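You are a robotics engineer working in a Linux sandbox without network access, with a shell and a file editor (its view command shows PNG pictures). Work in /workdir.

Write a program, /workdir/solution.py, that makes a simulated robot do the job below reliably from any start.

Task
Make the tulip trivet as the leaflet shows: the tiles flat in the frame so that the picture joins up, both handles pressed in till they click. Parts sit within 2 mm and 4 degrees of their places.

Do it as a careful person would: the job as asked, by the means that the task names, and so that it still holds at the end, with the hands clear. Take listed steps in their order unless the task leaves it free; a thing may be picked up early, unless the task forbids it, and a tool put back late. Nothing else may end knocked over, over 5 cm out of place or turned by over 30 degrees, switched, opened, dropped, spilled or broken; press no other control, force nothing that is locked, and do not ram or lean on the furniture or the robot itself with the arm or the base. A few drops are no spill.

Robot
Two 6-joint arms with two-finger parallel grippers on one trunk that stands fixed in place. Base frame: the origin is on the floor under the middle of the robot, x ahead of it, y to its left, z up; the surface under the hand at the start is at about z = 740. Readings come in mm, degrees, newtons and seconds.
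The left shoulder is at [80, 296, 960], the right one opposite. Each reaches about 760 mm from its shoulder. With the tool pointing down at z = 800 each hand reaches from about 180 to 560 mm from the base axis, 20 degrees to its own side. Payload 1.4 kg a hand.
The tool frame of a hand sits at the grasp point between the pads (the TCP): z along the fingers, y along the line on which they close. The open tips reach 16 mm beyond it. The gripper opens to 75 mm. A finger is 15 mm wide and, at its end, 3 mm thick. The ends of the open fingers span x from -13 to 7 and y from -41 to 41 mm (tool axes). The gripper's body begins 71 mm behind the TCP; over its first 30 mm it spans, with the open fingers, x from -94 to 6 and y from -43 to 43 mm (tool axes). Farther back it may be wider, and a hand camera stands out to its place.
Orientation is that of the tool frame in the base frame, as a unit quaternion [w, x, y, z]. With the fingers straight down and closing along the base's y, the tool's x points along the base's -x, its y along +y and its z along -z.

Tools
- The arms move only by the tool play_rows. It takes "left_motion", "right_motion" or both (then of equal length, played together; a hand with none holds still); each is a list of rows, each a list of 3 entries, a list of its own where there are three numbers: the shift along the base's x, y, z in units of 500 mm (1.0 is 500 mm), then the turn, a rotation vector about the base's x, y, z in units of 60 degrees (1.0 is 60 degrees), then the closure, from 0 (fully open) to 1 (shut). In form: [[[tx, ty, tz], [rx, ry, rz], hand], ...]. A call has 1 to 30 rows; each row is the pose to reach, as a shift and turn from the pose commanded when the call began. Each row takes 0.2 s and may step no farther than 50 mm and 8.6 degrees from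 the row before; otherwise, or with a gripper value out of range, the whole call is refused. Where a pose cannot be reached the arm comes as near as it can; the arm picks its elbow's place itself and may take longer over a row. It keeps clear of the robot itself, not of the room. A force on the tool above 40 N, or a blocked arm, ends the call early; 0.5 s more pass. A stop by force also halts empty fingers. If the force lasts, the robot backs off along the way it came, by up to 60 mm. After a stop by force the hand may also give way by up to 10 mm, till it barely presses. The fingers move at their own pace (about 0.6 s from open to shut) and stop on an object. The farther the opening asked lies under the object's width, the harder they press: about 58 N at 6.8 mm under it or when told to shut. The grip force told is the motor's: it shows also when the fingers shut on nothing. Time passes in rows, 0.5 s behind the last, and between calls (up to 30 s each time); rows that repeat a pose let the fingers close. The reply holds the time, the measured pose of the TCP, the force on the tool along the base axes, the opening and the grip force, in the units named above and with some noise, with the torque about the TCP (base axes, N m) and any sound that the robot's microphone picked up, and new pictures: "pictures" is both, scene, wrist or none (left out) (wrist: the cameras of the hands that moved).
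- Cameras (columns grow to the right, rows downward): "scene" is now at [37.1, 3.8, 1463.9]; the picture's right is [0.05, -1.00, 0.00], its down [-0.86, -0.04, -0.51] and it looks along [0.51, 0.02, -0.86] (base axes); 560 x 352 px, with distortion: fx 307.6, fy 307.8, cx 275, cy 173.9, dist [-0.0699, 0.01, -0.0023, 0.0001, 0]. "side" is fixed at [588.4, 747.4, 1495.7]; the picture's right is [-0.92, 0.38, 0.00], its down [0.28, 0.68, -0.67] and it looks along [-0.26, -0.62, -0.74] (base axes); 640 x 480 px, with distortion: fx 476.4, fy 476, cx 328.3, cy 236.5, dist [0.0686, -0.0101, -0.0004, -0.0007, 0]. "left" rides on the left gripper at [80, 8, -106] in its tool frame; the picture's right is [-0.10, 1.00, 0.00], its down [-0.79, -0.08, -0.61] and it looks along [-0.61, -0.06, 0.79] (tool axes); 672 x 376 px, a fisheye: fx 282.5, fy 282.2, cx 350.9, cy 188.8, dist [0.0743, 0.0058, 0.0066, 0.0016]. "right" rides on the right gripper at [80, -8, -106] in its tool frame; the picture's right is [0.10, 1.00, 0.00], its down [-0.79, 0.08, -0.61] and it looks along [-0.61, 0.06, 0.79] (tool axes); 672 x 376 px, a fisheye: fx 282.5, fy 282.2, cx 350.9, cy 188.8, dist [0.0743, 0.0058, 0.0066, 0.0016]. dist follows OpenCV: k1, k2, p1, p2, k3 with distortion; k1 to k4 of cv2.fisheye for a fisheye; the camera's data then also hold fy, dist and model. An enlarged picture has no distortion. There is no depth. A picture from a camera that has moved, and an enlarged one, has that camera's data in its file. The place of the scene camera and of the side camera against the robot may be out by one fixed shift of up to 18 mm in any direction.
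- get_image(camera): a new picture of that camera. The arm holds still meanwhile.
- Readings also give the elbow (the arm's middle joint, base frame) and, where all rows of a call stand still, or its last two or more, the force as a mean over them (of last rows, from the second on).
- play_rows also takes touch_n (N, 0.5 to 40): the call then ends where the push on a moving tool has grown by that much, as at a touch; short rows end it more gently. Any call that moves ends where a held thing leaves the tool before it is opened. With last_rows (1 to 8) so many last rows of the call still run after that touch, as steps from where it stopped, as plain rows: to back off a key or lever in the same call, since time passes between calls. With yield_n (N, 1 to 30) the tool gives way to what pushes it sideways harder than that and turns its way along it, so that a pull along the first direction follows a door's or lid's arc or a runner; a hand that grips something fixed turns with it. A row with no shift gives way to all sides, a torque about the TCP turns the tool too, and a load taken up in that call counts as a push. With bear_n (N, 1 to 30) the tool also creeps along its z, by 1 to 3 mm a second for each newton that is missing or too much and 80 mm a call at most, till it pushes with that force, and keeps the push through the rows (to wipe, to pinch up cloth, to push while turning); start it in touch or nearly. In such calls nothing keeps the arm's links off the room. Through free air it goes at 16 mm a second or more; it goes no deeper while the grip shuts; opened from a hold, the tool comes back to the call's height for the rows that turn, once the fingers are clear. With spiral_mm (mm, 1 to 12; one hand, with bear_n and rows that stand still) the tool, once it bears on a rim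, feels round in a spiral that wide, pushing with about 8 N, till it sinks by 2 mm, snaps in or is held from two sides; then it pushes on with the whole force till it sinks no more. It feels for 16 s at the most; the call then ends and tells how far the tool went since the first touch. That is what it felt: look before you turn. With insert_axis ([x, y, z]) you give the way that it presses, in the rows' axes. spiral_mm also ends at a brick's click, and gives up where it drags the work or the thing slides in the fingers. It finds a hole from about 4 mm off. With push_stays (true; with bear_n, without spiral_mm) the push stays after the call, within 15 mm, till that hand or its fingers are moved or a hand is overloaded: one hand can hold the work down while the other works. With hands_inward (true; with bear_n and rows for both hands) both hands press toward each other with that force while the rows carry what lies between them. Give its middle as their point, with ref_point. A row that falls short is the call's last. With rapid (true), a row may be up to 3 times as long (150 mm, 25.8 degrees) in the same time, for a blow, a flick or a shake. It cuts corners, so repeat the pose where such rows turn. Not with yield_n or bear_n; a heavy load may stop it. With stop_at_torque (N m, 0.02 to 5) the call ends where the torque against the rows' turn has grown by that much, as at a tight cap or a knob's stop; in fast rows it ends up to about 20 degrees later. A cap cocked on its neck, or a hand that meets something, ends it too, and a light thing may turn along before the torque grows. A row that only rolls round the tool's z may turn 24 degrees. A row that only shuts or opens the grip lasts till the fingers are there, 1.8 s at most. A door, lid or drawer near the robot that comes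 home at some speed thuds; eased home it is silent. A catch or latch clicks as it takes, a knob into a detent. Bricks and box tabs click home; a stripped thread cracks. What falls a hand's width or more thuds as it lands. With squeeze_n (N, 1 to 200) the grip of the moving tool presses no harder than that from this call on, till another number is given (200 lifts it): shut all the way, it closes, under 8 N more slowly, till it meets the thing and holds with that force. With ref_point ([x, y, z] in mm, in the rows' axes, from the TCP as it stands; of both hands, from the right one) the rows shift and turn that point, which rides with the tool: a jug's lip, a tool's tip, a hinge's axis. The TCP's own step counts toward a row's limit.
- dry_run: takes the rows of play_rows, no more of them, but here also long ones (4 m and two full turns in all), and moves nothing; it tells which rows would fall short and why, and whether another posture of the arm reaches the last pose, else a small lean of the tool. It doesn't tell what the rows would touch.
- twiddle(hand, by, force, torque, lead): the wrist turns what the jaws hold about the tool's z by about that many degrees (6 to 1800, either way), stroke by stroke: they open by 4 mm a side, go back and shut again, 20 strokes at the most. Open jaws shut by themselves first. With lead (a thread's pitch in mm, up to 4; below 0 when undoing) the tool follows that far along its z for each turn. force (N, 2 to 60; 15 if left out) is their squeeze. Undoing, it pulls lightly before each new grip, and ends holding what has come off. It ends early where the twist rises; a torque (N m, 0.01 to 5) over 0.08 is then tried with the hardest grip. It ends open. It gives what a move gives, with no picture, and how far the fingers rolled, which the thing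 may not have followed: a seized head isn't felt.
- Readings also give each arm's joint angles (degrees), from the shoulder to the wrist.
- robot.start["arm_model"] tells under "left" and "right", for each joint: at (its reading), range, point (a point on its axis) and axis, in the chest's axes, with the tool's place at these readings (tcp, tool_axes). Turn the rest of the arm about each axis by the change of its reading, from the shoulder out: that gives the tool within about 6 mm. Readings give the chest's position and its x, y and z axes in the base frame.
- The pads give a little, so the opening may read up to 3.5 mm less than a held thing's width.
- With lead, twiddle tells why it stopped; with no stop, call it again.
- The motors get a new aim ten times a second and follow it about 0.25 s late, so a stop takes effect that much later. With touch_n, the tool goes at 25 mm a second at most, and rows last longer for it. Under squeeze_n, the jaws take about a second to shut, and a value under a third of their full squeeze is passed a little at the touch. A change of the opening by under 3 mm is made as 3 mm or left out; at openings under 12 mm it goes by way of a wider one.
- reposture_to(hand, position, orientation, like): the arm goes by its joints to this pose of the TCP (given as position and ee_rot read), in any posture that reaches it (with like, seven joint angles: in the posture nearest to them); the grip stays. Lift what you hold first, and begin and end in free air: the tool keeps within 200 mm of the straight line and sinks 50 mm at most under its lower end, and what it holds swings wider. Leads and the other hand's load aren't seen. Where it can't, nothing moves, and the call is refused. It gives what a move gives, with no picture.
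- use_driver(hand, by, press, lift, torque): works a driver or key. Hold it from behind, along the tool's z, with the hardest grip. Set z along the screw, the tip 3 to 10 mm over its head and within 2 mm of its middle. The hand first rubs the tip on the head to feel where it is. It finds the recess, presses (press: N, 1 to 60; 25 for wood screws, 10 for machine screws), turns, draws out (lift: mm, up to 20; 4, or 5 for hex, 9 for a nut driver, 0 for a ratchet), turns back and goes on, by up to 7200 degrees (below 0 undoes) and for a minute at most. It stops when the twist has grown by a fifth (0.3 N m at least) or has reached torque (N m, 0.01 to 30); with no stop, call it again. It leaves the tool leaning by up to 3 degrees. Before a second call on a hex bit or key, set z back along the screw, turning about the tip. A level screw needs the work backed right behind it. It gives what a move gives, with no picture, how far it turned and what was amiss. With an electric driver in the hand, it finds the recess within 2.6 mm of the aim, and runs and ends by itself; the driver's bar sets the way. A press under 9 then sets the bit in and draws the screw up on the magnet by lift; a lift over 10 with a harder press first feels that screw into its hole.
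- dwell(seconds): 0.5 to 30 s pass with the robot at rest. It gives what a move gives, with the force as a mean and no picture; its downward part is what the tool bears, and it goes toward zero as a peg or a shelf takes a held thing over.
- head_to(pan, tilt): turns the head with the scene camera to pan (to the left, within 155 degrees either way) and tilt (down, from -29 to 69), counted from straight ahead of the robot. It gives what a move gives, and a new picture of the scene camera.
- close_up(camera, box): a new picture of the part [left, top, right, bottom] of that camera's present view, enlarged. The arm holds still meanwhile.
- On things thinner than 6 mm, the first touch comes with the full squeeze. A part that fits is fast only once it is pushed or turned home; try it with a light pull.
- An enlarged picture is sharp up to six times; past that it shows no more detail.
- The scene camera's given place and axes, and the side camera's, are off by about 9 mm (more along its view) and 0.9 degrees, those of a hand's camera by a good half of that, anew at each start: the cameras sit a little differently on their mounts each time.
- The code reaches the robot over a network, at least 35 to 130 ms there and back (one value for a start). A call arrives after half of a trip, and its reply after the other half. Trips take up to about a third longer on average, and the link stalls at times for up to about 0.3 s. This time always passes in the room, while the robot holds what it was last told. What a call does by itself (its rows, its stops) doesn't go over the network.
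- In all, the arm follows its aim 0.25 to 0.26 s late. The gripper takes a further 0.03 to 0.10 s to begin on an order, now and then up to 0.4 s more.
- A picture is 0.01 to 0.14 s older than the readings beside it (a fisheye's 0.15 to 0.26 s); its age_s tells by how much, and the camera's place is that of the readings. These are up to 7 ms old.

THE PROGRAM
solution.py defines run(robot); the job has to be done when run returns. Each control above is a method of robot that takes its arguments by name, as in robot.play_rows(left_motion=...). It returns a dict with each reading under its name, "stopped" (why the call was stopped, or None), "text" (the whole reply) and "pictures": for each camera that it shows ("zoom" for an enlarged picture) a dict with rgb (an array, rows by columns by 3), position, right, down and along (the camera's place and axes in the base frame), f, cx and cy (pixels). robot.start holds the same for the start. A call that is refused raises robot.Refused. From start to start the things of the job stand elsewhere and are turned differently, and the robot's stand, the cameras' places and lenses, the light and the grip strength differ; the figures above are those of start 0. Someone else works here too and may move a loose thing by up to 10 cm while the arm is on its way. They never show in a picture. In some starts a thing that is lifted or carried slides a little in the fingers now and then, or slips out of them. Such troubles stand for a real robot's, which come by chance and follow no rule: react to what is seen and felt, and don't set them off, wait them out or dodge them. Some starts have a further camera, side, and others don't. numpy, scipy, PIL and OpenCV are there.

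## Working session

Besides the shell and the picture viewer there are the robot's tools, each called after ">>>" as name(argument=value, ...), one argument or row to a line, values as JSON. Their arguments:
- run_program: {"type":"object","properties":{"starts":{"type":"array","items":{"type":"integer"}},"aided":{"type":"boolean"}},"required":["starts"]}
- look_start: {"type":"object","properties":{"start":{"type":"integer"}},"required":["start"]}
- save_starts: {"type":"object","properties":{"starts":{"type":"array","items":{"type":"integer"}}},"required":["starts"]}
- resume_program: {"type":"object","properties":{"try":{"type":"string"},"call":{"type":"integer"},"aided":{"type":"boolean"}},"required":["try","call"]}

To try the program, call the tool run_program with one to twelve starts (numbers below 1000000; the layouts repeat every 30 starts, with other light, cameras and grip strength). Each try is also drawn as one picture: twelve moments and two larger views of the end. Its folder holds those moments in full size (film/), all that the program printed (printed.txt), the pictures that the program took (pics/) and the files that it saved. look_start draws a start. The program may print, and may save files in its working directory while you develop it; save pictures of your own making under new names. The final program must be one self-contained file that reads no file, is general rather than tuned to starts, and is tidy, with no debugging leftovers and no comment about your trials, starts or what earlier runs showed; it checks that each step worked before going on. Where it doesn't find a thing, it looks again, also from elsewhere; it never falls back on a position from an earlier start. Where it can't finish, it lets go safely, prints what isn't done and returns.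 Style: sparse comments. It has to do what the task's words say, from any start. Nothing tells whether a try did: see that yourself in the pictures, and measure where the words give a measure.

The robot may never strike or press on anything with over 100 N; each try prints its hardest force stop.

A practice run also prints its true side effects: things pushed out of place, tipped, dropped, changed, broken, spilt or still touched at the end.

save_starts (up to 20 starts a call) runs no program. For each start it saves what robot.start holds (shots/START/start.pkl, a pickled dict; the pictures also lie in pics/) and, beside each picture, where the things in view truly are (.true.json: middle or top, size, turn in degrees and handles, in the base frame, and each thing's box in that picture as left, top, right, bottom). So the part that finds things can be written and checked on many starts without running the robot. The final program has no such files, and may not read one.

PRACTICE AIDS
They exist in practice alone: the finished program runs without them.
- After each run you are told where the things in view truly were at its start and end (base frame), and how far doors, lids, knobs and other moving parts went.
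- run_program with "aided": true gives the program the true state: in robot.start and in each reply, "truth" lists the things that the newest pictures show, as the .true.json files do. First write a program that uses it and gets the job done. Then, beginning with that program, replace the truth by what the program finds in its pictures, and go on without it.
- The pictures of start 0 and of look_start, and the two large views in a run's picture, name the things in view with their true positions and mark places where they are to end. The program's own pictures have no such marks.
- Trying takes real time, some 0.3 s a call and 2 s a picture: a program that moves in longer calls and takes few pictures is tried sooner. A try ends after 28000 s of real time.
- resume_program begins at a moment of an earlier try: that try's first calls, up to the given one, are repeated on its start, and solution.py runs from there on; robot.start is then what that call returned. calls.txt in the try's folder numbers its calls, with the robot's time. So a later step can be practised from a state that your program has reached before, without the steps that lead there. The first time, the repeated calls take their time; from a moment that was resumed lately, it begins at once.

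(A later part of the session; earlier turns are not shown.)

```bash
cd /workdir && ls && cat mk.sh && wc -l src/*.py && cat src/job.py
```

```text
__pycache__
dev.py
ed.py
finger.pkl
hT.pkl
kin0.py
mk.sh
mkpic.py
mont.py
parts.pkl
pics
runs
shots
sk.py
solution.py
src
start0
t_col.py
t_dim.py
t_em.py
t_f0.py
t_f1.py
t_f2.py
t_f3.py
t_fr.py
t_fr2.py
t_geo.py
t_h0.py
t_h1.py
t_h2.py
t_k2.py
t_k3.py
t_k4.py
t_kin.py
t_kp.py
t_lead.py
t_lf.py
t_mv.py
t_pc.py
t_ph.py
t_pk.py
t_pl.py
t_rep.py
t_tile.py
t_tmpl.py
t_wr.py
tab.py
tmpl0.pkl
v
wr.pkl
#!/bin/bash
# mk.sh [extra parts]: development build; mk.sh final: the tidy one
cd /workdir; P="base picture view edges kit tile gripper handle motion site plan rig job"
if [ "$1" = final ]; then for f in $P; do cat src/$f.py; done | grep -v '#DBG' > solution.py
else for f in $P "$@" dbg; do cat src/$f.py; done > solution.py; fi
python3 -m py_compile solution.py
   133 src/base.py
    33 src/dbg.py
    27 src/e1.py
     2 src/e10.py
    34 src/e2.py
    38 src/e3.py
    17 src/e4.py
    30 src/e5.py
    16 src/e6.py
    31 src/e7.py
    22 src/e8.py
    18 src/e9.py
   100 src/edges.py
    33 src/explore_lib.py
    79 src/gripper.py
   177 src/handle.py
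   291 src/job.py
   140 src/kit.py
   196 src/motion.py
    83 src/motion_old.py
    80 src/picture.py
   215 src/plan.py
   240 src/rig.py
    97 src/site.py
   163 src/tile.py
    75 src/view.py
    37 src/x_lib.py
  2407 total


# ---------------------------------------------------------------- the job

ORDER = [TILES[k] for k in (1, 0, 2, 4, 3, 5)] + list(HANDLES)
TILE_SQUEEZE, TUBE_SQUEEZE = 25, 200


def backed(T, distance):
    return shifted(T, -distance * T[:3, 2])


def in_seat(name, T):
    """The seat that a part with this pose sits in, or None."""
    for seat in [seat_of(name)] if name in TILES else [S @ turn for S in HANDLE_SEATS for turn in (np.eye(4), FLIP)]:
        shift, turn = gap(seat, T)
        if np.abs(shift[:2]).max() < 2.5 and abs(shift[2]) < 1.8 and np.linalg.norm(turn) < 3:
            return seat
    return None


class Job(Rig):

    def survey(self):
        """Parks the arms and finds the parts with the head camera, from other angles too while any is missing."""
        self.park(*self.arms)
        found = {}
        for pan, tilt in ((0, 58), (14, 52), (-14, 52), (0, 66)):
            views, base = self.head_views(pan, tilt)
            if not views:
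                continue
            if not self.surveyed:
                self.arms[0].base = self.arms[1].base = base
                self.surveyed = True
            found.setdefault(LEAFLET, find_leaflet(views[0]))
            found.update(find_tiles(views, [name for name in TILES if name not in found]))
            tiles = [found[name] for name in TILES if name in found]
            if HANDLES[1] not in found:
                handles = sorted((T for _, T in find_handles(views, tiles, 2)), key=lambda T: abs(abs(T[1, 3]) - HOLE_Y) + abs(T[0, 3]))
                found.update(zip(HANDLES, handles))
            if all(name in found for name in ORDER):
                break
        self.done = {name for name in self.done if name not in found or near(found[name], self.parts[name], 8.0, 15.0)}
        self.parts = found | {name: self.parts[name] for name in self.done}
        log('survey', {n[:6]: (T[:3, 3].round().tolist(), round(tilt_of(T))) for n, T in found.items()})  #DBG

    def spot_tile(self, view, name, T, radius):
        M, alike = fit_tile(view, name, T)
        if alike < 0.8:
            M, alike = fit_tile(view, name, match_tile(view, [name], T, np.clip(radius, 12, 30), range(-16, 17, 8), LEVEL)[2])
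        if alike < 0.7 and radius:
            alike, _, M = identify_tile(view, [name], T[:3, 3], radius)
            if M is not None:
                M, alike = fit_tile(view, name, M)
        keep('tile', view, name=name, T=T, M=M, share=alike)  #DBG
        log('  spot', name, alike, None if M is None else gap(T, M))  #DBG
        return M if alike > 0.62 else None

    def spot_handle(self, arm, view, name, T, radius):
        M, share, length = fit_handle(view, T)
        if radius and not edge_on(view, T):
            M, share, length = best_handle(view, look_alikes(view, T) + [M])
        for reach in (20, radius):
            if share < 0.65 and reach <= radius:
                share, M = max((share, M), identify_handle(view, middle_of(name, T), reach), key=lambda f: f[0])
        uv = view.project(HANDLE_SKIN, M)
        box = np.clip([*uv.min(0) - 14, *uv.max(0) + 14], 0, [view.w, view.h] * 2)
        if min(box[2:] - box[:2]) > 30:
            view = self.hand_view(arm, box)
            M, share, length = fit_handle(view, M)
        keep('handle', view, name=name, T=T, M=M, share=share)  #DBG
        log('  spot', arm.hand, name, share, length, edge_on(view, M), gap(T, M))  #DBG
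        twins = [middle_of(n, self.parts[n]) for n in HANDLES if n != name and n in self.parts]
        return M if share > 0.55 and all(np.linalg.norm(middle_of(name, M) - p) > 15 for p in twins) else None

    def sight(self, arm, name, radius=0):
        """Looks from the hand and notes where a part is; it is sought so far round where it should be."""
        view = self.look(arm)
        holders = [a for a in self.arms if a.load == name]
        T = holders[0].pose @ holders[0].hold if holders else self.parts[name]
        T = self.spot_tile(view, name, T, radius) if name in TILES else self.spot_handle(arm, view, name, T, radius)
        if T is None:
            raise Setback('the %s is not where it was' % name)
        self.parts[name] = T
        for holder in holders:
            holder.hold = inv(holder.pose) @ T
        return T

    def free_seats(self):
        return [S for S in HANDLE_SEATS if not any(near(S, pose(None, self.parts[n][:3, 3]), 20, 20) for n in self.done)]

    def plan(self, name):
        plan = plan_tile(name, self.parts, self.arms) if name in TILES else plan_handle(name, self.parts, self.arms, self.free_seats())
        if plan is None:
            raise Setback('no grip reaches the %s' % name)
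        log('plan', name, plan.arm.hand, plan.cost, plan.opening, 'lean', 180 - tilt_of(self.parts[name] @ plan.grip), apply(plan.grip, PAD), plan.rest is not None)  #DBG
        return plan

    def pick(self, name):
        """Takes a part up; gives the plan that was followed."""
        for attempt in range(4):
            plan = self.plan(name)
            arm, goal = plan.arm, self.parts[name] @ plan.grip
            above = shifted(goal, STAND_OFF * way_out(goal))
            if attempt and rows_between(arm.pose, above) < 1.7 and abs(arm.opening - plan.opening) < 10:
                break
            self.park(self.other(arm))
            arm.closure = 1 - plan.opening / 75
            self.travel(arm, above)
            before = self.parts[name]
            self.sight(arm, name, 110)
        else:
            if not near(before, self.parts[name], 6.0, 6.0):
                raise Setback('the %s does not hold still' % name)
        arm.closure = 1 - plan.opening / 75
        self.follow(arm, line(arm.pose, above, 0.5) + line(above, arm.before(goal), 0.5), goal)
        for attempt in range(4):
            goal = self.sight(arm, name) @ plan.grip
            shift, turn = gap(goal, arm.pose)
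            log('  at grip', shift, turn)  #DBG
            upward, turned = (1.1, 3) if name in TILES else (2.0, 6)
            if np.linalg.norm(shift[:2]) < 2.0 + 0.3 * attempt and abs(shift[2]) < upward + 0.3 * attempt and np.linalg.norm(turn) < turned:
                break
            if attempt == 3 or np.linalg.norm(shift) > 12:
                raise Setback('the fingers do not get round the %s' % name)
            self.reach(arm, goal, (1.5, upward), 3)
        self.take(arm, name)
        return plan

    def take(self, arm, name):
        self.grip(arm, 0, squeeze_n=TILE_SQUEEZE if name in TILES else TUBE_SQUEEZE)
        log('  gripped', arm.opening, self.reply[arm.hand + '_grip_force'])  #DBG
        if not (49 < arm.opening < 57 if name in TILES else 2.5 < arm.opening < 11):
            raise Setback('the fingers missed the %s' % name)
        arm.load, arm.hold = name, inv(arm.pose) @ self.parts[name]

    def let_go(self, arm, opening):
        arm.load = None
        self.grip(arm, opening)
        self.lift(arm, 30)

    def put_down(self, arm, rest):
        name = arm.load
        grip = inv(arm.hold)
        self.travel(arm, shifted(rest, 12 * UP) @ grip)
        self.sight(arm, name)
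        self.reach(arm, set_down(name, rest @ grip @ arm.hold, inv(arm.hold), 0) @ inv(arm.hold))
        self.let_go(arm, 64 if name in TILES else TUBE_OPENING)
        self.parts[name] = pose(rz(yaw_of(rest)), [*rest[:2, 3], TABLE + TILE_THICK]) if name in TILES else lying(rest)

    def seat_tile(self, arm):
        name = arm.load
        hover = hover_of(name)
        self.travel(arm, shifted(hover, 5 * UP) @ inv(arm.hold))
        self.sight(arm, name)
        for attempt in range(5):
            self.reach(arm, hover @ inv(arm.hold), (0.55, 1.6), 8)
            T = self.sight(arm, name)
            log('  at hover', gap(hover, T), arm.q)  #DBG
            if near(hover, T, 0.9 + 0.15 * attempt, 2.6):
                break
        self.let_go(arm, TILE_LET_GO)
        self.parts[name] = seat_of(name)
        self.check(arm, name)
        log('SEAT', name, arm.hand, attempt, gap(hover, T)[0], '->', gap(seat_of(name), self.parts[name]))  #DBG

    def check(self, arm, name):
        if in_seat(name, self.sight(arm, name, 15)) is not None:
            self.done.add(name)

    def hand_over(self, giver, meeting, grip):
        name, taker = giver.load, self.other(giver)
        self.travel(giver, meeting @ inv(giver.hold))
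        goal = self.sight(giver, name) @ grip
        taker.closure = 1 - TUBE_OPENING / 75
        self.follow(taker, self.route(taker, backed(goal, 90)) + line(backed(goal, 90), backed(goal, 32), 0.4))
        for attempt in range(7):
            goal = self.sight(taker, name) @ grip
            shift, turn = gap(goal @ pose(None, PAD), taker.pose @ pose(None, PAD))
            shift = shift @ goal[:3, :3]
            log('  at meeting', shift, turn, grippers_apart((giver.pose, 8), (taker.pose, taker.opening)))  #DBG
            if np.abs(shift).max() < 1.6 + 0.25 * attempt and np.linalg.norm(turn) < 4:
                break
            self.glide(taker, backed(goal, 20) if shift[2] < -15 and np.abs(shift[:2]).max() > 4 else goal)
        else:
            raise Setback('the hands do not meet')
        self.take(taker, name)
        giver.load = None
        self.grip(giver, TUBE_LET_GO)
        self.glide(giver, backed(giver.pose, 50))
        self.sight(giver, name)
        self.sight(taker, name)
        self.park(giver)
        return taker

    def seat_handle(self, arm):
        name, seats = arm.load, self.free_seats()
        self.lift(arm, 22)
        self.sight(arm, name, 10)
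        maps = relief(self.parts, name, *SPREADS)
        if best_seat(arm, inv(arm.hold), seats, maps)[0] == np.inf:
            cost, meeting, grip = plan_meeting(arm, inv(arm.hold), self.other(arm), bar_takes(self.other(arm), seats, maps), maps)
            if meeting is None:
                raise Setback('the %s cannot be handed over as it is held' % name)
            arm = self.hand_over(arm, meeting, grip)
        cost, seat = best_seat(arm, inv(arm.hold), seats, maps)
        if cost == np.inf:
            raise Setback('the %s cannot be set in as it is held' % name)
        hover = shifted(seat, 14 * UP)
        self.travel(arm, shifted(hover, 7 * UP) @ inv(arm.hold))
        self.look(arm)
        watcher = self.watch(self.other(arm), seat)
        for attempt in range(5):
            self.sight(watcher, name)
            T = self.sight(arm, name)
            log('  at hover', gap(hover, T), arm.q)  #DBG
            if attempt and near(hover, T, 1.0 + 0.2 * attempt, 3.0):
                break
            self.reach(arm, hover @ inv(arm.hold), (0.8, 2.0), 6)
        self.press(arm, seat, watcher)
        self.let_go(arm, TUBE_OPENING)
        self.parts[name] = seat
        self.check(watcher, name)
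        log('SEAT', name, arm.hand, gap(seat, self.parts[name]))  #DBG

    def watch(self, arm, seat):
        goal = plan_watch(arm, seat, self.other(arm), relief(self.parts, None, 10))
        if goal is None:
            raise Setback('the %s hand cannot look on' % arm.hand)
        arm.closure = 0.0
        self.travel(arm, goal)
        return arm

    def press(self, arm, seat, watcher):
        self.glide(arm, shifted(seat, 2 * UP) @ inv(arm.hold), 0.1)
        for force in (8, 14, 18, 22, 26, 29, 32, 35):
            self.play({arm: line(arm.command, arm.bearing(arm.q, arm.hold[:3, 3], -force * UP), 0.15)})
            log('  press', force, gap(seat, arm.pose @ arm.hold), arm.force, np.array(self.reply[arm.hand + '_wrist_torque']))  #DBG
            if force in (8, 18, 26):
                log('  seen', gap(seat, self.sight(watcher, arm.load)))  #DBG
            elif 'click' in self.reply['text']:
                break
        log('  seen', gap(seat, self.sight(watcher, arm.load)))  #DBG
        self.play({arm: line(arm.command, arm.read, 0.3)})

    def place(self, name):
        plan = self.pick(name)
        if plan.rest is not None:
            self.put_down(plan.arm, plan.rest)
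        elif name in TILES:
            self.seat_tile(plan.arm)
        else:
            self.seat_handle(plan.arm)

    def recover(self):
        for arm in self.arms:
            if arm.load:
                self.lift(arm, 15)
                name, maps = arm.load, relief(self.parts, arm.load, *SPREADS)
                R = np.eye(3) if name in TILES else self.parts[name][:3, :3]
                rests = [(0.0, T @ pose(R, -R @ middle_of(name, np.eye(4)))) for T in free_rests(arm, maps)]
                self.put_down(arm, plan_rest(name, [Plan(0.0, arm, inv(arm.hold), 0, None)], rests, maps, arm.opening + 10).rest)
            elif not arm.parked:
                self.let_go(arm, min(arm.opening + 10, 75))

    def work(self):
        self.survey()
        for arm in self.arms:
            if not arm.calibrated:
                self.calibrate(arm)
                arm.calibrated = True
        for name in ORDER:
            if name not in self.parts:
                raise Setback('the %s is not in sight' % name)
            for _ in range(4):
                if name not in self.done:
                    self.place(name)
        self.park(*self.arms)

    def run(self):
        for attempt in range(3):
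            try:
                if attempt:
                    self.recover()
                return self.work()
            except Setback as trouble:
                log('Setback', trouble)  #DBG


def run(robot):
    Job(robot).run()
```

```bash
cd /workdir && cat src/base.py src/motion.py src/rig.py src/dbg.py
```

```text
import base64
import functools
import itertools
from collections import namedtuple

import numpy as np
import cv2
from scipy.spatial.transform import Rotation
from scipy.spatial import cKDTree

HANDS = ('left', 'right')
UP = np.array([0.0, 0.0, 1.0])
DOWN = np.diag([-1.0, 1.0, -1.0])


class Setback(Exception):
    """A step did not go as planned; the job looks round again and goes on from there."""


# ---------------------------------------------------------------- geometry

def unit(v):
    v = np.asarray(v, float)
    return v / np.linalg.norm(v, axis=-1, keepdims=True)


def rot(vec):
    """Rotation matrix of a rotation vector in degrees."""
    return cv2.Rodrigues(np.radians(np.asarray(vec, float)))[0]


def rotvec(R):
    return np.degrees(Rotation.from_matrix(R[:3, :3]).as_rotvec())


def rx(a):
    return rot([a, 0, 0])


def ry(a):
    return rot([0, a, 0])


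def rz(a):
    return rot([0, 0, a])


def pose(R=None, p=(0, 0, 0)):
    T = np.eye(4)
    if R is not None:
        T[:3, :3] = R
    T[:3, 3] = p
    return T


def inv(T):
    return pose(T[:3, :3].T, -T[:3, :3].T @ T[:3, 3])


def apply(T, pts):
    return np.asarray(pts, float) @ T[:3, :3].T + T[:3, 3]


def shifted(T, d):
    return pose(T[:3, :3], T[:3, 3] + np.asarray(d, float))


def nudged(T, x):
    """T shifted by x[:3] and turned by x[3:] about its own origin, in outer axes."""
    return pose(rot(x[3:6]) @ T[:3, :3], T[:3, 3] + x[:3])


def gap(A, B):
    """Shift and turn that lead from pose A to pose B."""
    return B[:3, 3] - A[:3, 3], rotvec(B[:3, :3] @ A[:3, :3].T)


def wrap(a):
    return (a + 180.0) % 360.0 - 180.0


def yaw_of(T):
    return np.degrees(np.arctan2(T[1, 0] - T[0, 1], T[0, 0] + T[1, 1]))


def tilt_of(T):
    return np.degrees(np.arccos(np.clip(T[2, 2], -1, 1)))


# ---------------------------------------------------------------- kinematics

UPPER_ARM, FOREARM, FOREARM_BEND = 264.0, np.hypot(245.0, 60.0), np.degrees(np.arctan2(60.0, 245.0))
WRIST_LINK, WRIST_POINT = 74.0, np.array([-44.0, 0.0, -166.3])
JOINT_LOW = np.array([-90.0, -60.0, 25.0, -78.0, -82.0, -117.0])
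JOINT_HIGH = np.array([90.0, 110.0, 142.0, 86.0, 82.0, 117.0])


def shoulder(hand):
    return np.array([60.0, 300.0 if hand == 'left' else -300.0, 960.0])


def arm_joints(hand, T):
    """Swing, shoulder, elbow, wrist pitch, wrist yaw and roll for a tool pose; None beyond reach."""
    w = apply(T, WRIST_POINT) - shoulder(hand)
    swing = np.degrees(np.arctan2(w[1], w[0]))
    R = rz(-swing) @ T[:3, :3]
    side = np.degrees(np.arcsin(np.clip(R[1, 2], -1, 1)))
    lean = np.arctan2(R[0, 2], -R[2, 2])
    r = np.hypot(w[0], w[1]) - 20.0 - WRIST_LINK * np.sin(lean)
    z = w[2] + WRIST_LINK * np.cos(lean)
    d = np.hypot(r, z)
    if not abs(UPPER_ARM - FOREARM) + 1 < d < UPPER_ARM + FOREARM:
        return None
    inner = np.degrees(np.arccos((UPPER_ARM ** 2 + FOREARM ** 2 - d * d) / (2 * UPPER_ARM * FOREARM)))
    q2 = np.degrees(np.arctan2(r, z) - np.arccos((UPPER_ARM ** 2 + d * d - FOREARM ** 2) / (2 * UPPER_ARM * d)))
    q3 = 180.0 + FOREARM_BEND - inner
    q4 = 180.0 - np.degrees(lean) - q2 - q3
    M = (ry(-np.degrees(lean)) @ rx(side)).T @ R @ DOWN.T
    return np.array([swing, q2, q3, q4, side, np.degrees(np.arctan2(M[1, 0], M[0, 0]))])


def arm_pose(hand, q):
    lean = 180.0 - q[1] - q[2] - q[3]
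    a, b, c = np.radians([q[1], q[1] + q[2] - FOREARM_BEND, lean])
    r = 20.0 + UPPER_ARM * np.sin(a) + FOREARM * np.sin(b) + WRIST_LINK * np.sin(c)
    z = UPPER_ARM * np.cos(a) + FOREARM * np.cos(b) - WRIST_LINK * np.cos(c)
    R = rz(q[0]) @ ry(-lean) @ rx(q[4]) @ rz(q[5]) @ DOWN
    return pose(R, shoulder(hand) + rz(q[0]) @ [r, 0.0, z] - R @ WRIST_POINT)


def read_pose(reply, hand):
    w, x, y, z = reply[hand + '_ee_rot']
    return pose(Rotation.from_quat([x, y, z, w]).as_matrix(), reply[hand + '_position'])


# ---------------------------------------------------------------- one arm

# Every exact move ends with this turn of the joints, about 7 mm straight down, so that friction always acts one way.
APPROACH = np.array([0.8, 0.7, 0.5, -1.2, -1.5, 0.8])
# What is unknown of an arm: six joint offsets, a shift of its base, four joints' sag, and a local shift and turn.
ERROR_START = np.concatenate([np.zeros(9), [1.0, 0.4, 1.1, -0.5], np.zeros(6)])
ERROR_SIZE = np.array([1.2, 0.8, 1.0, 4.0, 2.5, 3.0, 20, 20, 15, 0.6, 0.5, 0.7, 0.6, 0.9, 0.9, 0.9, 0.3, 0.3, 0.3])
JOINT_STIFFNESS = np.array([80.0, 80.0, 80.0, 10.0, 10.0, 10.0])


def slack(q):
    """How far each joint's command must lead it before it moves, in degrees."""
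    reach = UPPER_ARM * np.sin(np.radians(q[1])) + 300.0
    return np.array([0.42, 0.1 + 0.0029 * reach, 0.9, 0.75, 0.7, 0.65])


def eased(length):
    """Shares of a way that is so many full rows long, with a soft start and a slow end."""
    n = 2
    while True:
        k = np.arange(n)
        steps = np.minimum(np.minimum(0.35 * (k + 1), 0.08 * 2.0 ** np.minimum(k[::-1], 9)), 1.0)
        if steps.sum() >= length:
            return np.cumsum(steps) / steps.sum()
        n += 1


def rows_between(A, B):
    shift, turn = gap(A, B)
    return max(np.linalg.norm(shift) / 36, np.linalg.norm(turn) / 6.5)


def line(A, B, pace=1.0):
    return [nudged(A, s * np.concatenate(gap(A, B))) for s in eased(rows_between(A, B) / pace)]


def paced(start, poses):
    """The poses, with more put in wherever a step is too long for one row."""
    out = []
    for T in poses:
        n = int(rows_between(start, T) / 1.28) + 1
        out += [nudged(start, np.concatenate(gap(start, T)) * k / n) for k in range(1, n + 1)]
        start = T
    return out


class Arm:
    """One arm: its readings, its command, and a model of where its tool truly is."""

    def __init__(self, hand, reply):
        self.hand, self.base = hand, pose(None, [-500, 0, -BOARD_HEIGHT])
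        self.closure, self.load, self.hold = 0.0, None, None
        self.parked = self.calibrated = False
        self.bias = np.array([0.0, -0.1, -0.2, 0.0, 0.0, 0.0])
        self.forget()
        self.note(reply)
        self.command, self.seen_at = self.read, self.q
        self.mount = inv(self.read) @ View(reply['pictures'][hand]).given

    def forget(self):
        self.errors, self.doubt = ERROR_START.copy(), np.diag(ERROR_SIZE ** 2)

    def note(self, reply):
        self.read = read_pose(reply, self.hand)
        q = arm_joints(self.hand, self.read)
        self.q = self.q if q is None else q
        self.opening = reply[self.hand + '_finger_gap']
        self.force = np.array(reply[self.hand + '_ft_force'], float)

    @property
    def pose(self):
        return self.true_pose(self.q, self.errors)

    def likeness(self, q):
        return np.exp(-np.sum(((q - self.seen_at) / [25, 25, 25, 25, 25, 45]) ** 2))

    @staticmethod
    def bend(q, errors):
        sag = np.sin(np.radians([q[1], q[1] + q[2] - FOREARM_BEND, 180 - q[1] - q[2] - q[3], q[4]])) - [0.55, 0.9, 0.3, 0]
        return errors[:6] + np.concatenate([[0], errors[9:13] * sag, [0]])

    def true_pose(self, q, errors):
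        T = self.base @ shifted(arm_pose(self.hand, q + self.bend(q, errors)), errors[6:9])
        return nudged(T, self.likeness(q) * errors[13:])

    def rough_aim(self, T):
        q = arm_joints(self.hand, shifted(inv(self.base) @ T, -self.errors[6:9]))
        return None if q is None else q - self.bend(q - self.errors[:6], self.errors)

    def aim(self, T):
        """The joint readings at which the tool truly has this pose."""
        q = self.rough_aim(T)
        return None if q is None else self.rough_aim(nudged(T, -self.likeness(q) * self.errors[13:]))

    def strain(self, T, spare=4.0):
        """Zero for an easy pose, growing towards the joints' limits, infinite beyond them."""
        q = self.rough_aim(T)
        if q is None:
            return np.inf
        true = q + self.errors[:6]
        room = np.minimum(np.minimum(q, true) - JOINT_LOW, JOINT_HIGH - np.maximum(q, true))
        return np.inf if room.min() < spare else 2 * np.sum(np.maximum(1 - room / 22, 0) ** 2)

    def slopes(self, errors):
        T = self.true_pose(self.q, errors)
        return np.stack([np.concatenate(gap(T, self.true_pose(self.q, errors + d))) / 0.1 for d in 0.1 * np.eye(len(errors))], 1)

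    def learn(self, T, stiffness):
        """Kalman update from a sight of the tool's true pose."""
        keep = np.concatenate([np.ones(13), np.full(6, min(self.likeness(self.q), 0.9))])
        before = self.errors * keep
        sure = np.linalg.inv(self.doubt * np.outer(keep, keep) + np.diag((1 - keep ** 2) * ERROR_SIZE ** 2))
        W = np.linalg.inv(3 * np.linalg.inv(stiffness) + np.diag([0.15 ** 2] * 3 + [0.05 ** 2] * 3))
        self.seen_at, x = self.q, before
        for _ in range(3):
            J = self.slopes(x)
            self.doubt = np.linalg.inv(sure + J.T @ W @ J)
            x = x + self.doubt @ (J.T @ W @ np.concatenate(gap(self.true_pose(self.q, x), T)) + sure @ (before - x))
        self.errors = x

    def before(self, goal):
        """Where the approach to a pose begins."""
        q = self.aim(goal)
        if q is None:
            raise Setback('a pose is out of reach')
        return self.true_pose(q - APPROACH, self.errors)

    def arc(self, A, B, tuck):
        """Poses by share of the way: round the shoulder, drawn in by tuck; by the joints where tuck is None."""
        qa, qb = self.aim(A), self.aim(B)
        if qa is None or qb is None:
            return None
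        if tuck is None:
            return lambda s: pose((T := self.true_pose(qa + s * (qb - qa), self.errors))[:3, :3],
                                  [T[0, 3], T[1, 3], max(T[2, 3], A[2, 3] + s * (B[2, 3] - A[2, 3]))])
        pivot = complex(*apply(self.base, shoulder(self.hand))[:2])
        a, b = complex(*A[:2, 3]) - pivot, complex(*B[:2, 3]) - pivot
        spin = qb[0] + qb[5] - qa[0] - qa[5]
        twist = spin + wrap(yaw_of(B @ inv(A)) - spin)
        rest = rotvec(rz(-twist) @ B[:3, :3] @ A[:3, :3].T)

        def at(s):
            r = abs(a) + s * (abs(b) - abs(a)) - tuck * np.sin(np.pi * s)
            p = pivot + r * np.exp(1j * (np.angle(a) + s * np.angle(b / a)))
            return pose(rz(s * twist) @ rot(s * rest) @ A[:3, :3], [p.real, p.imag, A[2, 3] + s * (B[2, 3] - A[2, 3])])
        return at

    def commands(self, way, goal=None):
        """Poses to command so that the joints, each led by its friction, follow a way and then approach a goal."""
        way = [q for q in map(self.aim, way) if q is not None]
        held_at = arm_joints(self.hand, self.command)
        lead = np.zeros(6) if held_at is None else held_at - self.q
        mark, heading, aims = self.q, np.zeros(6), []
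        for k, q in enumerate(way):
            ahead = way[min(k + 1, len(way) - 1)]
            moving = np.abs(ahead - mark) > 0.03
            heading, mark = np.where(moving, np.sign(ahead - mark), heading), np.where(moving, ahead, mark)
            want = np.where(heading != 0, heading * slack(q) + self.bias, lead)
            if k == 0:
                aims.append(self.q + lead + 0.6 * (want - lead))
            lead = want
            aims.append(q + lead)
        if goal is not None:
            q = self.aim(goal)
            want = np.sign(APPROACH) * slack(q) + self.bias
            aims += [aims[-1]] + [q - APPROACH + lead + s * (want - lead) for s in (0.5, 0.9)]
            aims += [q - (1 - s) * APPROACH + want for s in (0.17, 0.34, 0.51, 0.68, 0.85, 1.0)]
        return [arm_pose(self.hand, q) for q in aims + aims[-1:]]

    def arrived(self, goal):
        """Learns from what an approach fell short by; a large miss means that the command was not as thought."""
        miss = self.aim(goal) - self.q
        if np.abs(miss).max() < 1.8:
            self.bias = np.clip(self.bias + 0.4 * miss, -1.2, 1.2)
        else:
            self.command = arm_pose(self.hand, self.q + np.sign(APPROACH) * slack(self.q) + self.bias)

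    def bearing(self, q, point, force):
        """The command at which the soft joints, standing at q, push a point of the tool with this force and no other."""
        at = [apply(self.base @ arm_pose(self.hand, q + d), point) for d in np.concatenate([np.zeros((1, 6)), 0.1 * np.eye(6)])]
        torque = (at[1:] - at[0]) @ force / np.radians(0.1) / 1000
        return arm_pose(self.hand, q + np.degrees(torque / JOINT_STIFFNESS))

    def links(self, T):
        """Points along the arm from the elbow to the gripper's body."""
        q = self.rough_aim(T)
        a, b = np.radians([q[1], q[1] + q[2] - FOREARM_BEND])
        elbow = np.array([20.0, 0, 0]) + UPPER_ARM * np.array([np.sin(a), 0, np.cos(a)])
        joints = shoulder(self.hand) + [elbow, elbow + FOREARM * np.array([np.sin(b), 0, np.cos(b)])] @ rz(-q[0])
        joints = np.concatenate([apply(self.base, joints), apply(T, [WRIST_POINT, [-44, 0, -100]])])
        return np.linspace(joints[:-1], joints[1:], 8).reshape(-1, 3)

    def rows(self, poses):
        return [[list(d / 500), list(w / 60), self.closure] for d, w in (gap(self.command, T) for T in poses)]


# ---------------------------------------------------------------- the robot: moving and looking

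def locate_kit(view, pivot, shift, turn, K=np.eye(4)):
    """Fits the kit in a hand camera's view that may be out by so many mm and degrees; (pose, share, stiffness)."""
    wide = (30, 20, 12, 8, 5, 3, 2, 1.5)

    def better(best, start, reaches):
        return max(best, fit_kit([view], start, reaches, (K, stiffness_of(shift, turn)), pivot), key=lambda fit: fit[1])

    best = better((K, -1.0, None), K, wide[5:])
    if shift < 1:
        return better(best, K, wide[4:])
    best = better(best, K, wide[3:] if shift < 8 else wide)
    for d in [np.zeros(3)] + list(ring(8) * (3 * shift if shift < 8 else 38)):
        if best[1] < 0.6:
            best = better(best, shifted(K, d), wide[1:])
    rough = best[0]
    for d in ring(6) * 3.0:
        if best[1] < 0.88:
            best = better(best, shifted(rough, d), wide[5:])
    return best


def tile_marks(view, names):
    """Where a view shows seated tiles: (their seats' middle, the shift from there), or None."""
    marks = []
    for name in names:
        T = seat_of(name)
        if np.linalg.norm(T[:3, 3] - view.T[:3, 3]) < 230 and view.sees(view.project(TILE_SKIN[::40], T)).mean() > 0.55:
            M, alike = fit_tile(view, name, T, sure=(5.0, 1.5))
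            if alike > 0.8:
                marks.append([T[:3, 3], M[:3, 3] - T[:3, 3]])
    return np.mean(marks, 0) if marks else None


def hide_part(view, name, T):
    if name in TILES:
        hide(view, apply(T, box_corners((-TILE_HALF, -TILE_HALF, -TILE_THICK), (TILE_HALF, TILE_HALF, 0))))
    elif name in HANDLES:
        for corners in [box_corners((-36, -4, -14), (36, 4, 4))] + [box_corners(c - [7, 7, 10], c + [7, 7, 16]) for c in COLLARS]:
            hide(view, apply(T, corners))


def near(A, B, across, upward):
    shift, turn = gap(A, B)
    return np.abs(shift[:2]).max() + 0.3 * abs(turn[2]) < across and abs(shift[2]) < upward


class Rig:
    """Both arms, the cameras, and where each part was last seen."""

    def __init__(self, robot):
        self.robot = robot
        self.arms = [Arm(hand, robot.start) for hand in HANDS]
        self.parts, self.done = {}, set()
        self.reply = robot.start
        self.surveyed = False

    def other(self, arm):
        return self.arms[1 - self.arms.index(arm)]

    def play(self, ways, **options):
        """Plays {arm: commanded poses}; a stop is a setback."""
        ways = {arm: paced(arm.command, poses) for arm, poses in ways.items()}
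        count = max(map(len, ways.values()))
        ways = {arm: poses + poses[-1:] * (count - len(poses)) for arm, poses in ways.items()}
        size = -(-count // -(-count // 30))
        for k in range(0, count, size):
            rows = {arm.hand + '_motion': arm.rows(poses[k:k + size]) for arm, poses in ways.items()}
            self.reply = self.robot.play_rows(pictures='none', **rows, **options)
            for arm in self.arms:
                arm.note(self.reply)
            for arm, poses in ways.items():
                arm.command = arm.read if self.reply['stopped'] else poses[k:k + size][-1]
                if arm.load:
                    self.parts[arm.load] = arm.pose @ arm.hold
                if 'left the tool' in str(self.reply['stopped']):
                    arm.load = None
            if self.reply['stopped']:
                raise Setback(self.reply['stopped'])

    def follow(self, arm, way, goal=None):
        arm.parked = False
        self.play({arm: arm.commands(way, goal)})
        if goal is not None:
            log('  go', arm.hand, gap(goal, arm.pose), arm.bias)  #DBG
            arm.arrived(goal)

    def reach(self, arm, goal, within=None, tries=1):
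        """A short straight move that ends exactly; it is repeated till the hold's middle is so near, across and upward."""
        middle = arm.hold if arm.load else pose(None, PAD)
        for k in range(tries):
            self.follow(arm, line(arm.pose, arm.before(goal), 0.5), goal)
            if within is None or near(goal @ middle, arm.pose @ middle, *np.multiply(within, 1 + k / tries)):
                break

    def glide(self, arm, goal, pace=0.4):
        self.follow(arm, line(arm.pose, goal, pace))

    def route(self, arm, end, margin=12.0):
        """A way to a pose that passes over everything, and no higher than it has to."""
        heights, = relief(self.parts, arm.load, 10)
        skin = gripper_skin(max(arm.opening, 75 * (1 - arm.closure)))
        if arm.load:
            skin = np.concatenate([skin, apply(arm.hold, skin_of(arm.load)[::7])])
        start, shares, best = arm.pose, np.linspace(0, 1, 31), (np.inf, None)
        for tuck, cost in ((0, 0), (40, 8), (80, 16), (130, 24), (None, 60)):
            at = arm.arc(start, end, tuck)
            if at is None or cost > best[0]:
                break
            lacks = [(margin - clearance(heights, T, skin), T[2, 3]) for T in map(at, shares)]
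            level = max([z + lack for lack, z in lacks if lack > 0], default=TABLE)
            A, B = (shifted(T, max(level - T[2, 3], 0) * UP) for T in (start, end))
            cost += max(A[2, 3] - start[2, 3], B[2, 3] - end[2, 3])
            at = arm.arc(A, B, tuck)
            if at and cost < best[0] and (tuck is None or all(arm.strain(at(s), -1.0) < np.inf for s in shares[2:-2])):
                best = (cost, (A, B, at))
        if best[1] is None:
            raise Setback('no way leads there')
        A, B, at = best[1]
        marks = [at(s) for s in shares]
        way = [at(s) for s in eased(30 * max(map(rows_between, marks, marks[1:])))]
        return (line(start, A, 0.5) if A[2, 3] > start[2, 3] else []) + way + (line(B, end, 0.5) if B[2, 3] > end[2, 3] else [])

    def travel(self, arm, goal):
        self.follow(arm, self.route(arm, arm.before(goal)), goal)

    def park(self, *arms):
        ways = {}
        for arm in arms:
            if not arm.parked:
                side = 1 if arm.hand == 'left' else -1
                end = arm.true_pose(arm_joints(arm.hand, pose(rz(40 * side) @ DOWN, [215, 490 * side, 1000])), arm.errors)
                ways[arm] = arm.commands(self.route(arm, end, 30.0))
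        if ways:
            self.play(ways)
        for arm in arms:
            arm.parked = True

    def grip(self, arm, opening, **options):
        arm.closure = 1 - opening / 75
        self.play({arm: [arm.command] * 2}, **options)

    def lift(self, arm, height):
        self.glide(arm, shifted(arm.pose, height * (UP if arm.load else way_out(arm.pose))))

    def hand_view(self, arm, box=None):
        if box is None:
            picture = self.robot.get_image(camera=arm.hand)['pictures'][arm.hand]
        else:
            picture = self.robot.close_up(camera=arm.hand, box=[int(v) for v in box])['pictures']['zoom']
        view = View(picture, arm.pose @ arm.mount)
        hide_own_gripper(view, arm.pose, arm.opening)
        other = self.other(arm)
        if not other.parked:
            hide_gripper(view, other.pose, other.opening)
            hide(view, apply(other.pose, box_corners((-100, -55, -230), (20, 55, -60))))
        return view

    def look(self, arm, shift=4.0, turn=2.0, view=None):
        """A picture from the hand; where it shows the kit, that corrects the arm's model."""
        view = view or self.hand_view(arm)
        bare = view.mask
        for name in self.parts:
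            if name not in TILES or name not in self.done:
                hide_part(view, name, self.parts[name])
        marks = tile_marks(view, [name for name in TILES if name in self.done]) if shift < 8 else None
        for name in self.done:
            hide_part(view, name, self.parts[name])
        if marks is None:
            K, view.share, stiffness = locate_kit(view, arm.pose[:3, 3], shift, turn)
        else:
            K, view.share, stiffness = locate_kit(view, marks[0], 0.4, turn, pose(None, marks[1]))
            lever = np.eye(6)
            lever[:3, 3:] = np.cross(np.radians(np.eye(3)), marks[0] - arm.pose[:3, 3]).T
            stiffness = lever.T @ stiffness @ lever
        log('  kit', arm.hand, view.share, gap(arm.pose, inv(K) @ arm.pose), np.sqrt(np.diag(np.linalg.pinv(stiffness))))  #DBG
        keep('kit', view, K=K, share=view.share, arm=arm, parts=self.parts)  #DBG
        if view.share > 0.55:
            arm.learn(inv(K) @ arm.pose, stiffness)
        view.T, view.mask = arm.pose @ arm.mount, bare
        return view

    def head_views(self, pan, tilt):
        """A whole view and three enlarged ones, placed by the kit; and the robot's base in the kit's axes."""
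        whole = View(self.robot.head_to(pan=pan, tilt=tilt)['pictures']['scene'])
        K = search_kit(whole)
        K, share, _ = fit_kit([whole], K, (8, 4, 2))
        if share < 0.5:
            return [], None
        views = [whole]
        for y in (-310, 0, 310):
            uv = whole.project(box_corners((-230 if y == 0 else -190, y - 205, 0), (160, y + 205, 0)), K)
            box = np.clip([*uv.min(0), *uv.max(0)], 0, [whole.w, whole.h] * 2).astype(int)
            if min(box[2:] - box[:2]) > 40:
                views.append(View(self.robot.close_up(camera='scene', box=box.tolist())['pictures']['zoom'], whole.T))
        K, share, _ = fit_kit(views, K, (4, 2, 2))
        eye, sight = whole.T[:3, 3], K[:3, 3] - whole.T[:3, 3]
        for view in views:
            view.T = inv(K) @ view.T
        return views, inv(pose(rz(yaw_of(K)), eye + sight * (BOARD_HEIGHT - eye[2]) / sight[2]))

    def calibrate(self, arm):
        """Finds the hand camera's mount from the fingers, and the arm's errors from three sights of the kit."""
        self.park(self.other(arm))
        side = 1 if arm.hand == 'left' else -1
        pivot = apply(arm.base, shoulder(arm.hand))
        mounts, sights, nominal = [], [], arm.mount
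        for x, y, z, yaw, lean, opening in ((-85, 205, 115, -12, 5, 60), (-150, 60, 120, 15, 0, 36), (-70, 110, 105, -70, 18, 75),
                                            (-120, 130, 130, -35, 10, 50), (-110, 170, 120, -20, 10, 68), (-130, 90, 140, -45, 15, 42)):
            goal = pose(rz(side * yaw) @ ry(-lean) @ DOWN, [x, side * y, z])
            for _ in range(12):
                if arm.strain(goal, 12.0) < np.inf:
                    break
                goal = shifted(goal, 12 * unit((pivot - goal[:3, 3]) * [1, 1, 0]))
            arm.closure = 1 - opening / 75
            self.travel(arm, goal)
            view = self.hand_view(arm)
            if not mounts or max(share for _, share in mounts) < 0.6:
                middle, half = view.c + np.array([0.03, 0.11]) * view.f, 0.46 * view.f
                zoom = self.hand_view(arm, np.clip([*(middle - half), *(middle + half)], 0, [view.w, view.h] * 2))
                zoom.mask = None
                mounts.append(fit_fingers([(zoom, arm.opening)], nominal))
                log('  mount', arm.hand, mounts[-1][1], gap(nominal, mounts[-1][0]))  #DBG
                keep('fingers', zoom, mount=mounts[-1][0], nominal=nominal, arm=arm)  #DBG
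                if mounts[-1][1] >= max(share for _, share in mounts):
                    arm.mount, sights = mounts[-1][0], []
                    arm.forget()
                view.T = arm.pose @ arm.mount
                hide_own_gripper(view, arm.pose, arm.opening)
            self.look(arm, *((10.0, 4.0) if sights else (20.0, 5.0)), view)
            if view.share > 0.55:
                sights.append(view.share)
            if len(sights) == 3:
                log('  errors', arm.hand, arm.errors)  #DBG
                return
        if not sights:
            raise Setback('the %s hand does not find the kit' % arm.hand)


import pickle, time as _time, traceback
_LOG, _KEPT, _T0 = open('log.txt', 'w'), [], _time.time()
def _fmt(x):
    if isinstance(x, (tuple, list)): return ' '.join(map(_fmt, x))
    if isinstance(x, np.ndarray): return '[' + ' '.join('%.1f' % v if abs(v) >= 3 else '%.2f' % v for v in x.ravel()) + ']'
    if isinstance(x, (float, np.floating)): return '%.2f' % x
    return str(x)
def log(*a):
    t = _fmt(a); _LOG.write('%3d %3d %s\n' % (_CALLS[0], len(_KEPT), t)); _LOG.flush()
    if t[:1].isupper(): print(t)
def keep(tag, view, arm=None, **k):
    if not hasattr(view, 'png'): view.png = cv2.imencode('.png', view.rgb.astype(np.uint8))[1]
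    _KEPT.append(dict(tag=tag, png=view.png, f=view.f, c=view.c, dist=view.dist, fisheye=view.fisheye, cam=view.T.copy(), mask=None if view.mask is None else np.packbits(view.mask),
        arm=arm and dict(hand=arm.hand, q=arm.q, pose=arm.pose, mount=arm.mount, opening=arm.opening, load=arm.load, base=arm.base, errors=arm.errors), **{n: dict(v) if isinstance(v, dict) else v for n, v in k.items()}))
_CALLS = [0]
class _Spy:
    def __init__(s, r): s._r = r
    def __getattr__(s, n):
        f = getattr(s._r, n)
        if n in ('start', 'Refused'): return f
        def g(**k):
            _CALLS[0] += 1; r = f(**k)
            if r.get('stopped') or 'sound' in r.get('text', '') or 'short' in r.get('text', '') or 'click' in r.get('text', '') or 'thud' in r.get('text', ''): log('  reply', n, r.get('stopped'), [l for l in r['text'].split('\n') if not l.startswith(('left_', 'right_', 'chest', 'head ', 'truth', 'clock'))], r.get('sound'), r.get('sounds'))
            return r
        return g
_run = run
def run(robot):
    try: _run(_Spy(robot))
    except Exception: log('Crash', traceback.format_exc()[-700:])
    finally:
        log('End: calls', _CALLS[0], 'real', round(_time.time() - _T0), 'cpu', round(_time.process_time())); pickle.dump(_KEPT, open('kept.pkl', 'wb'))
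```

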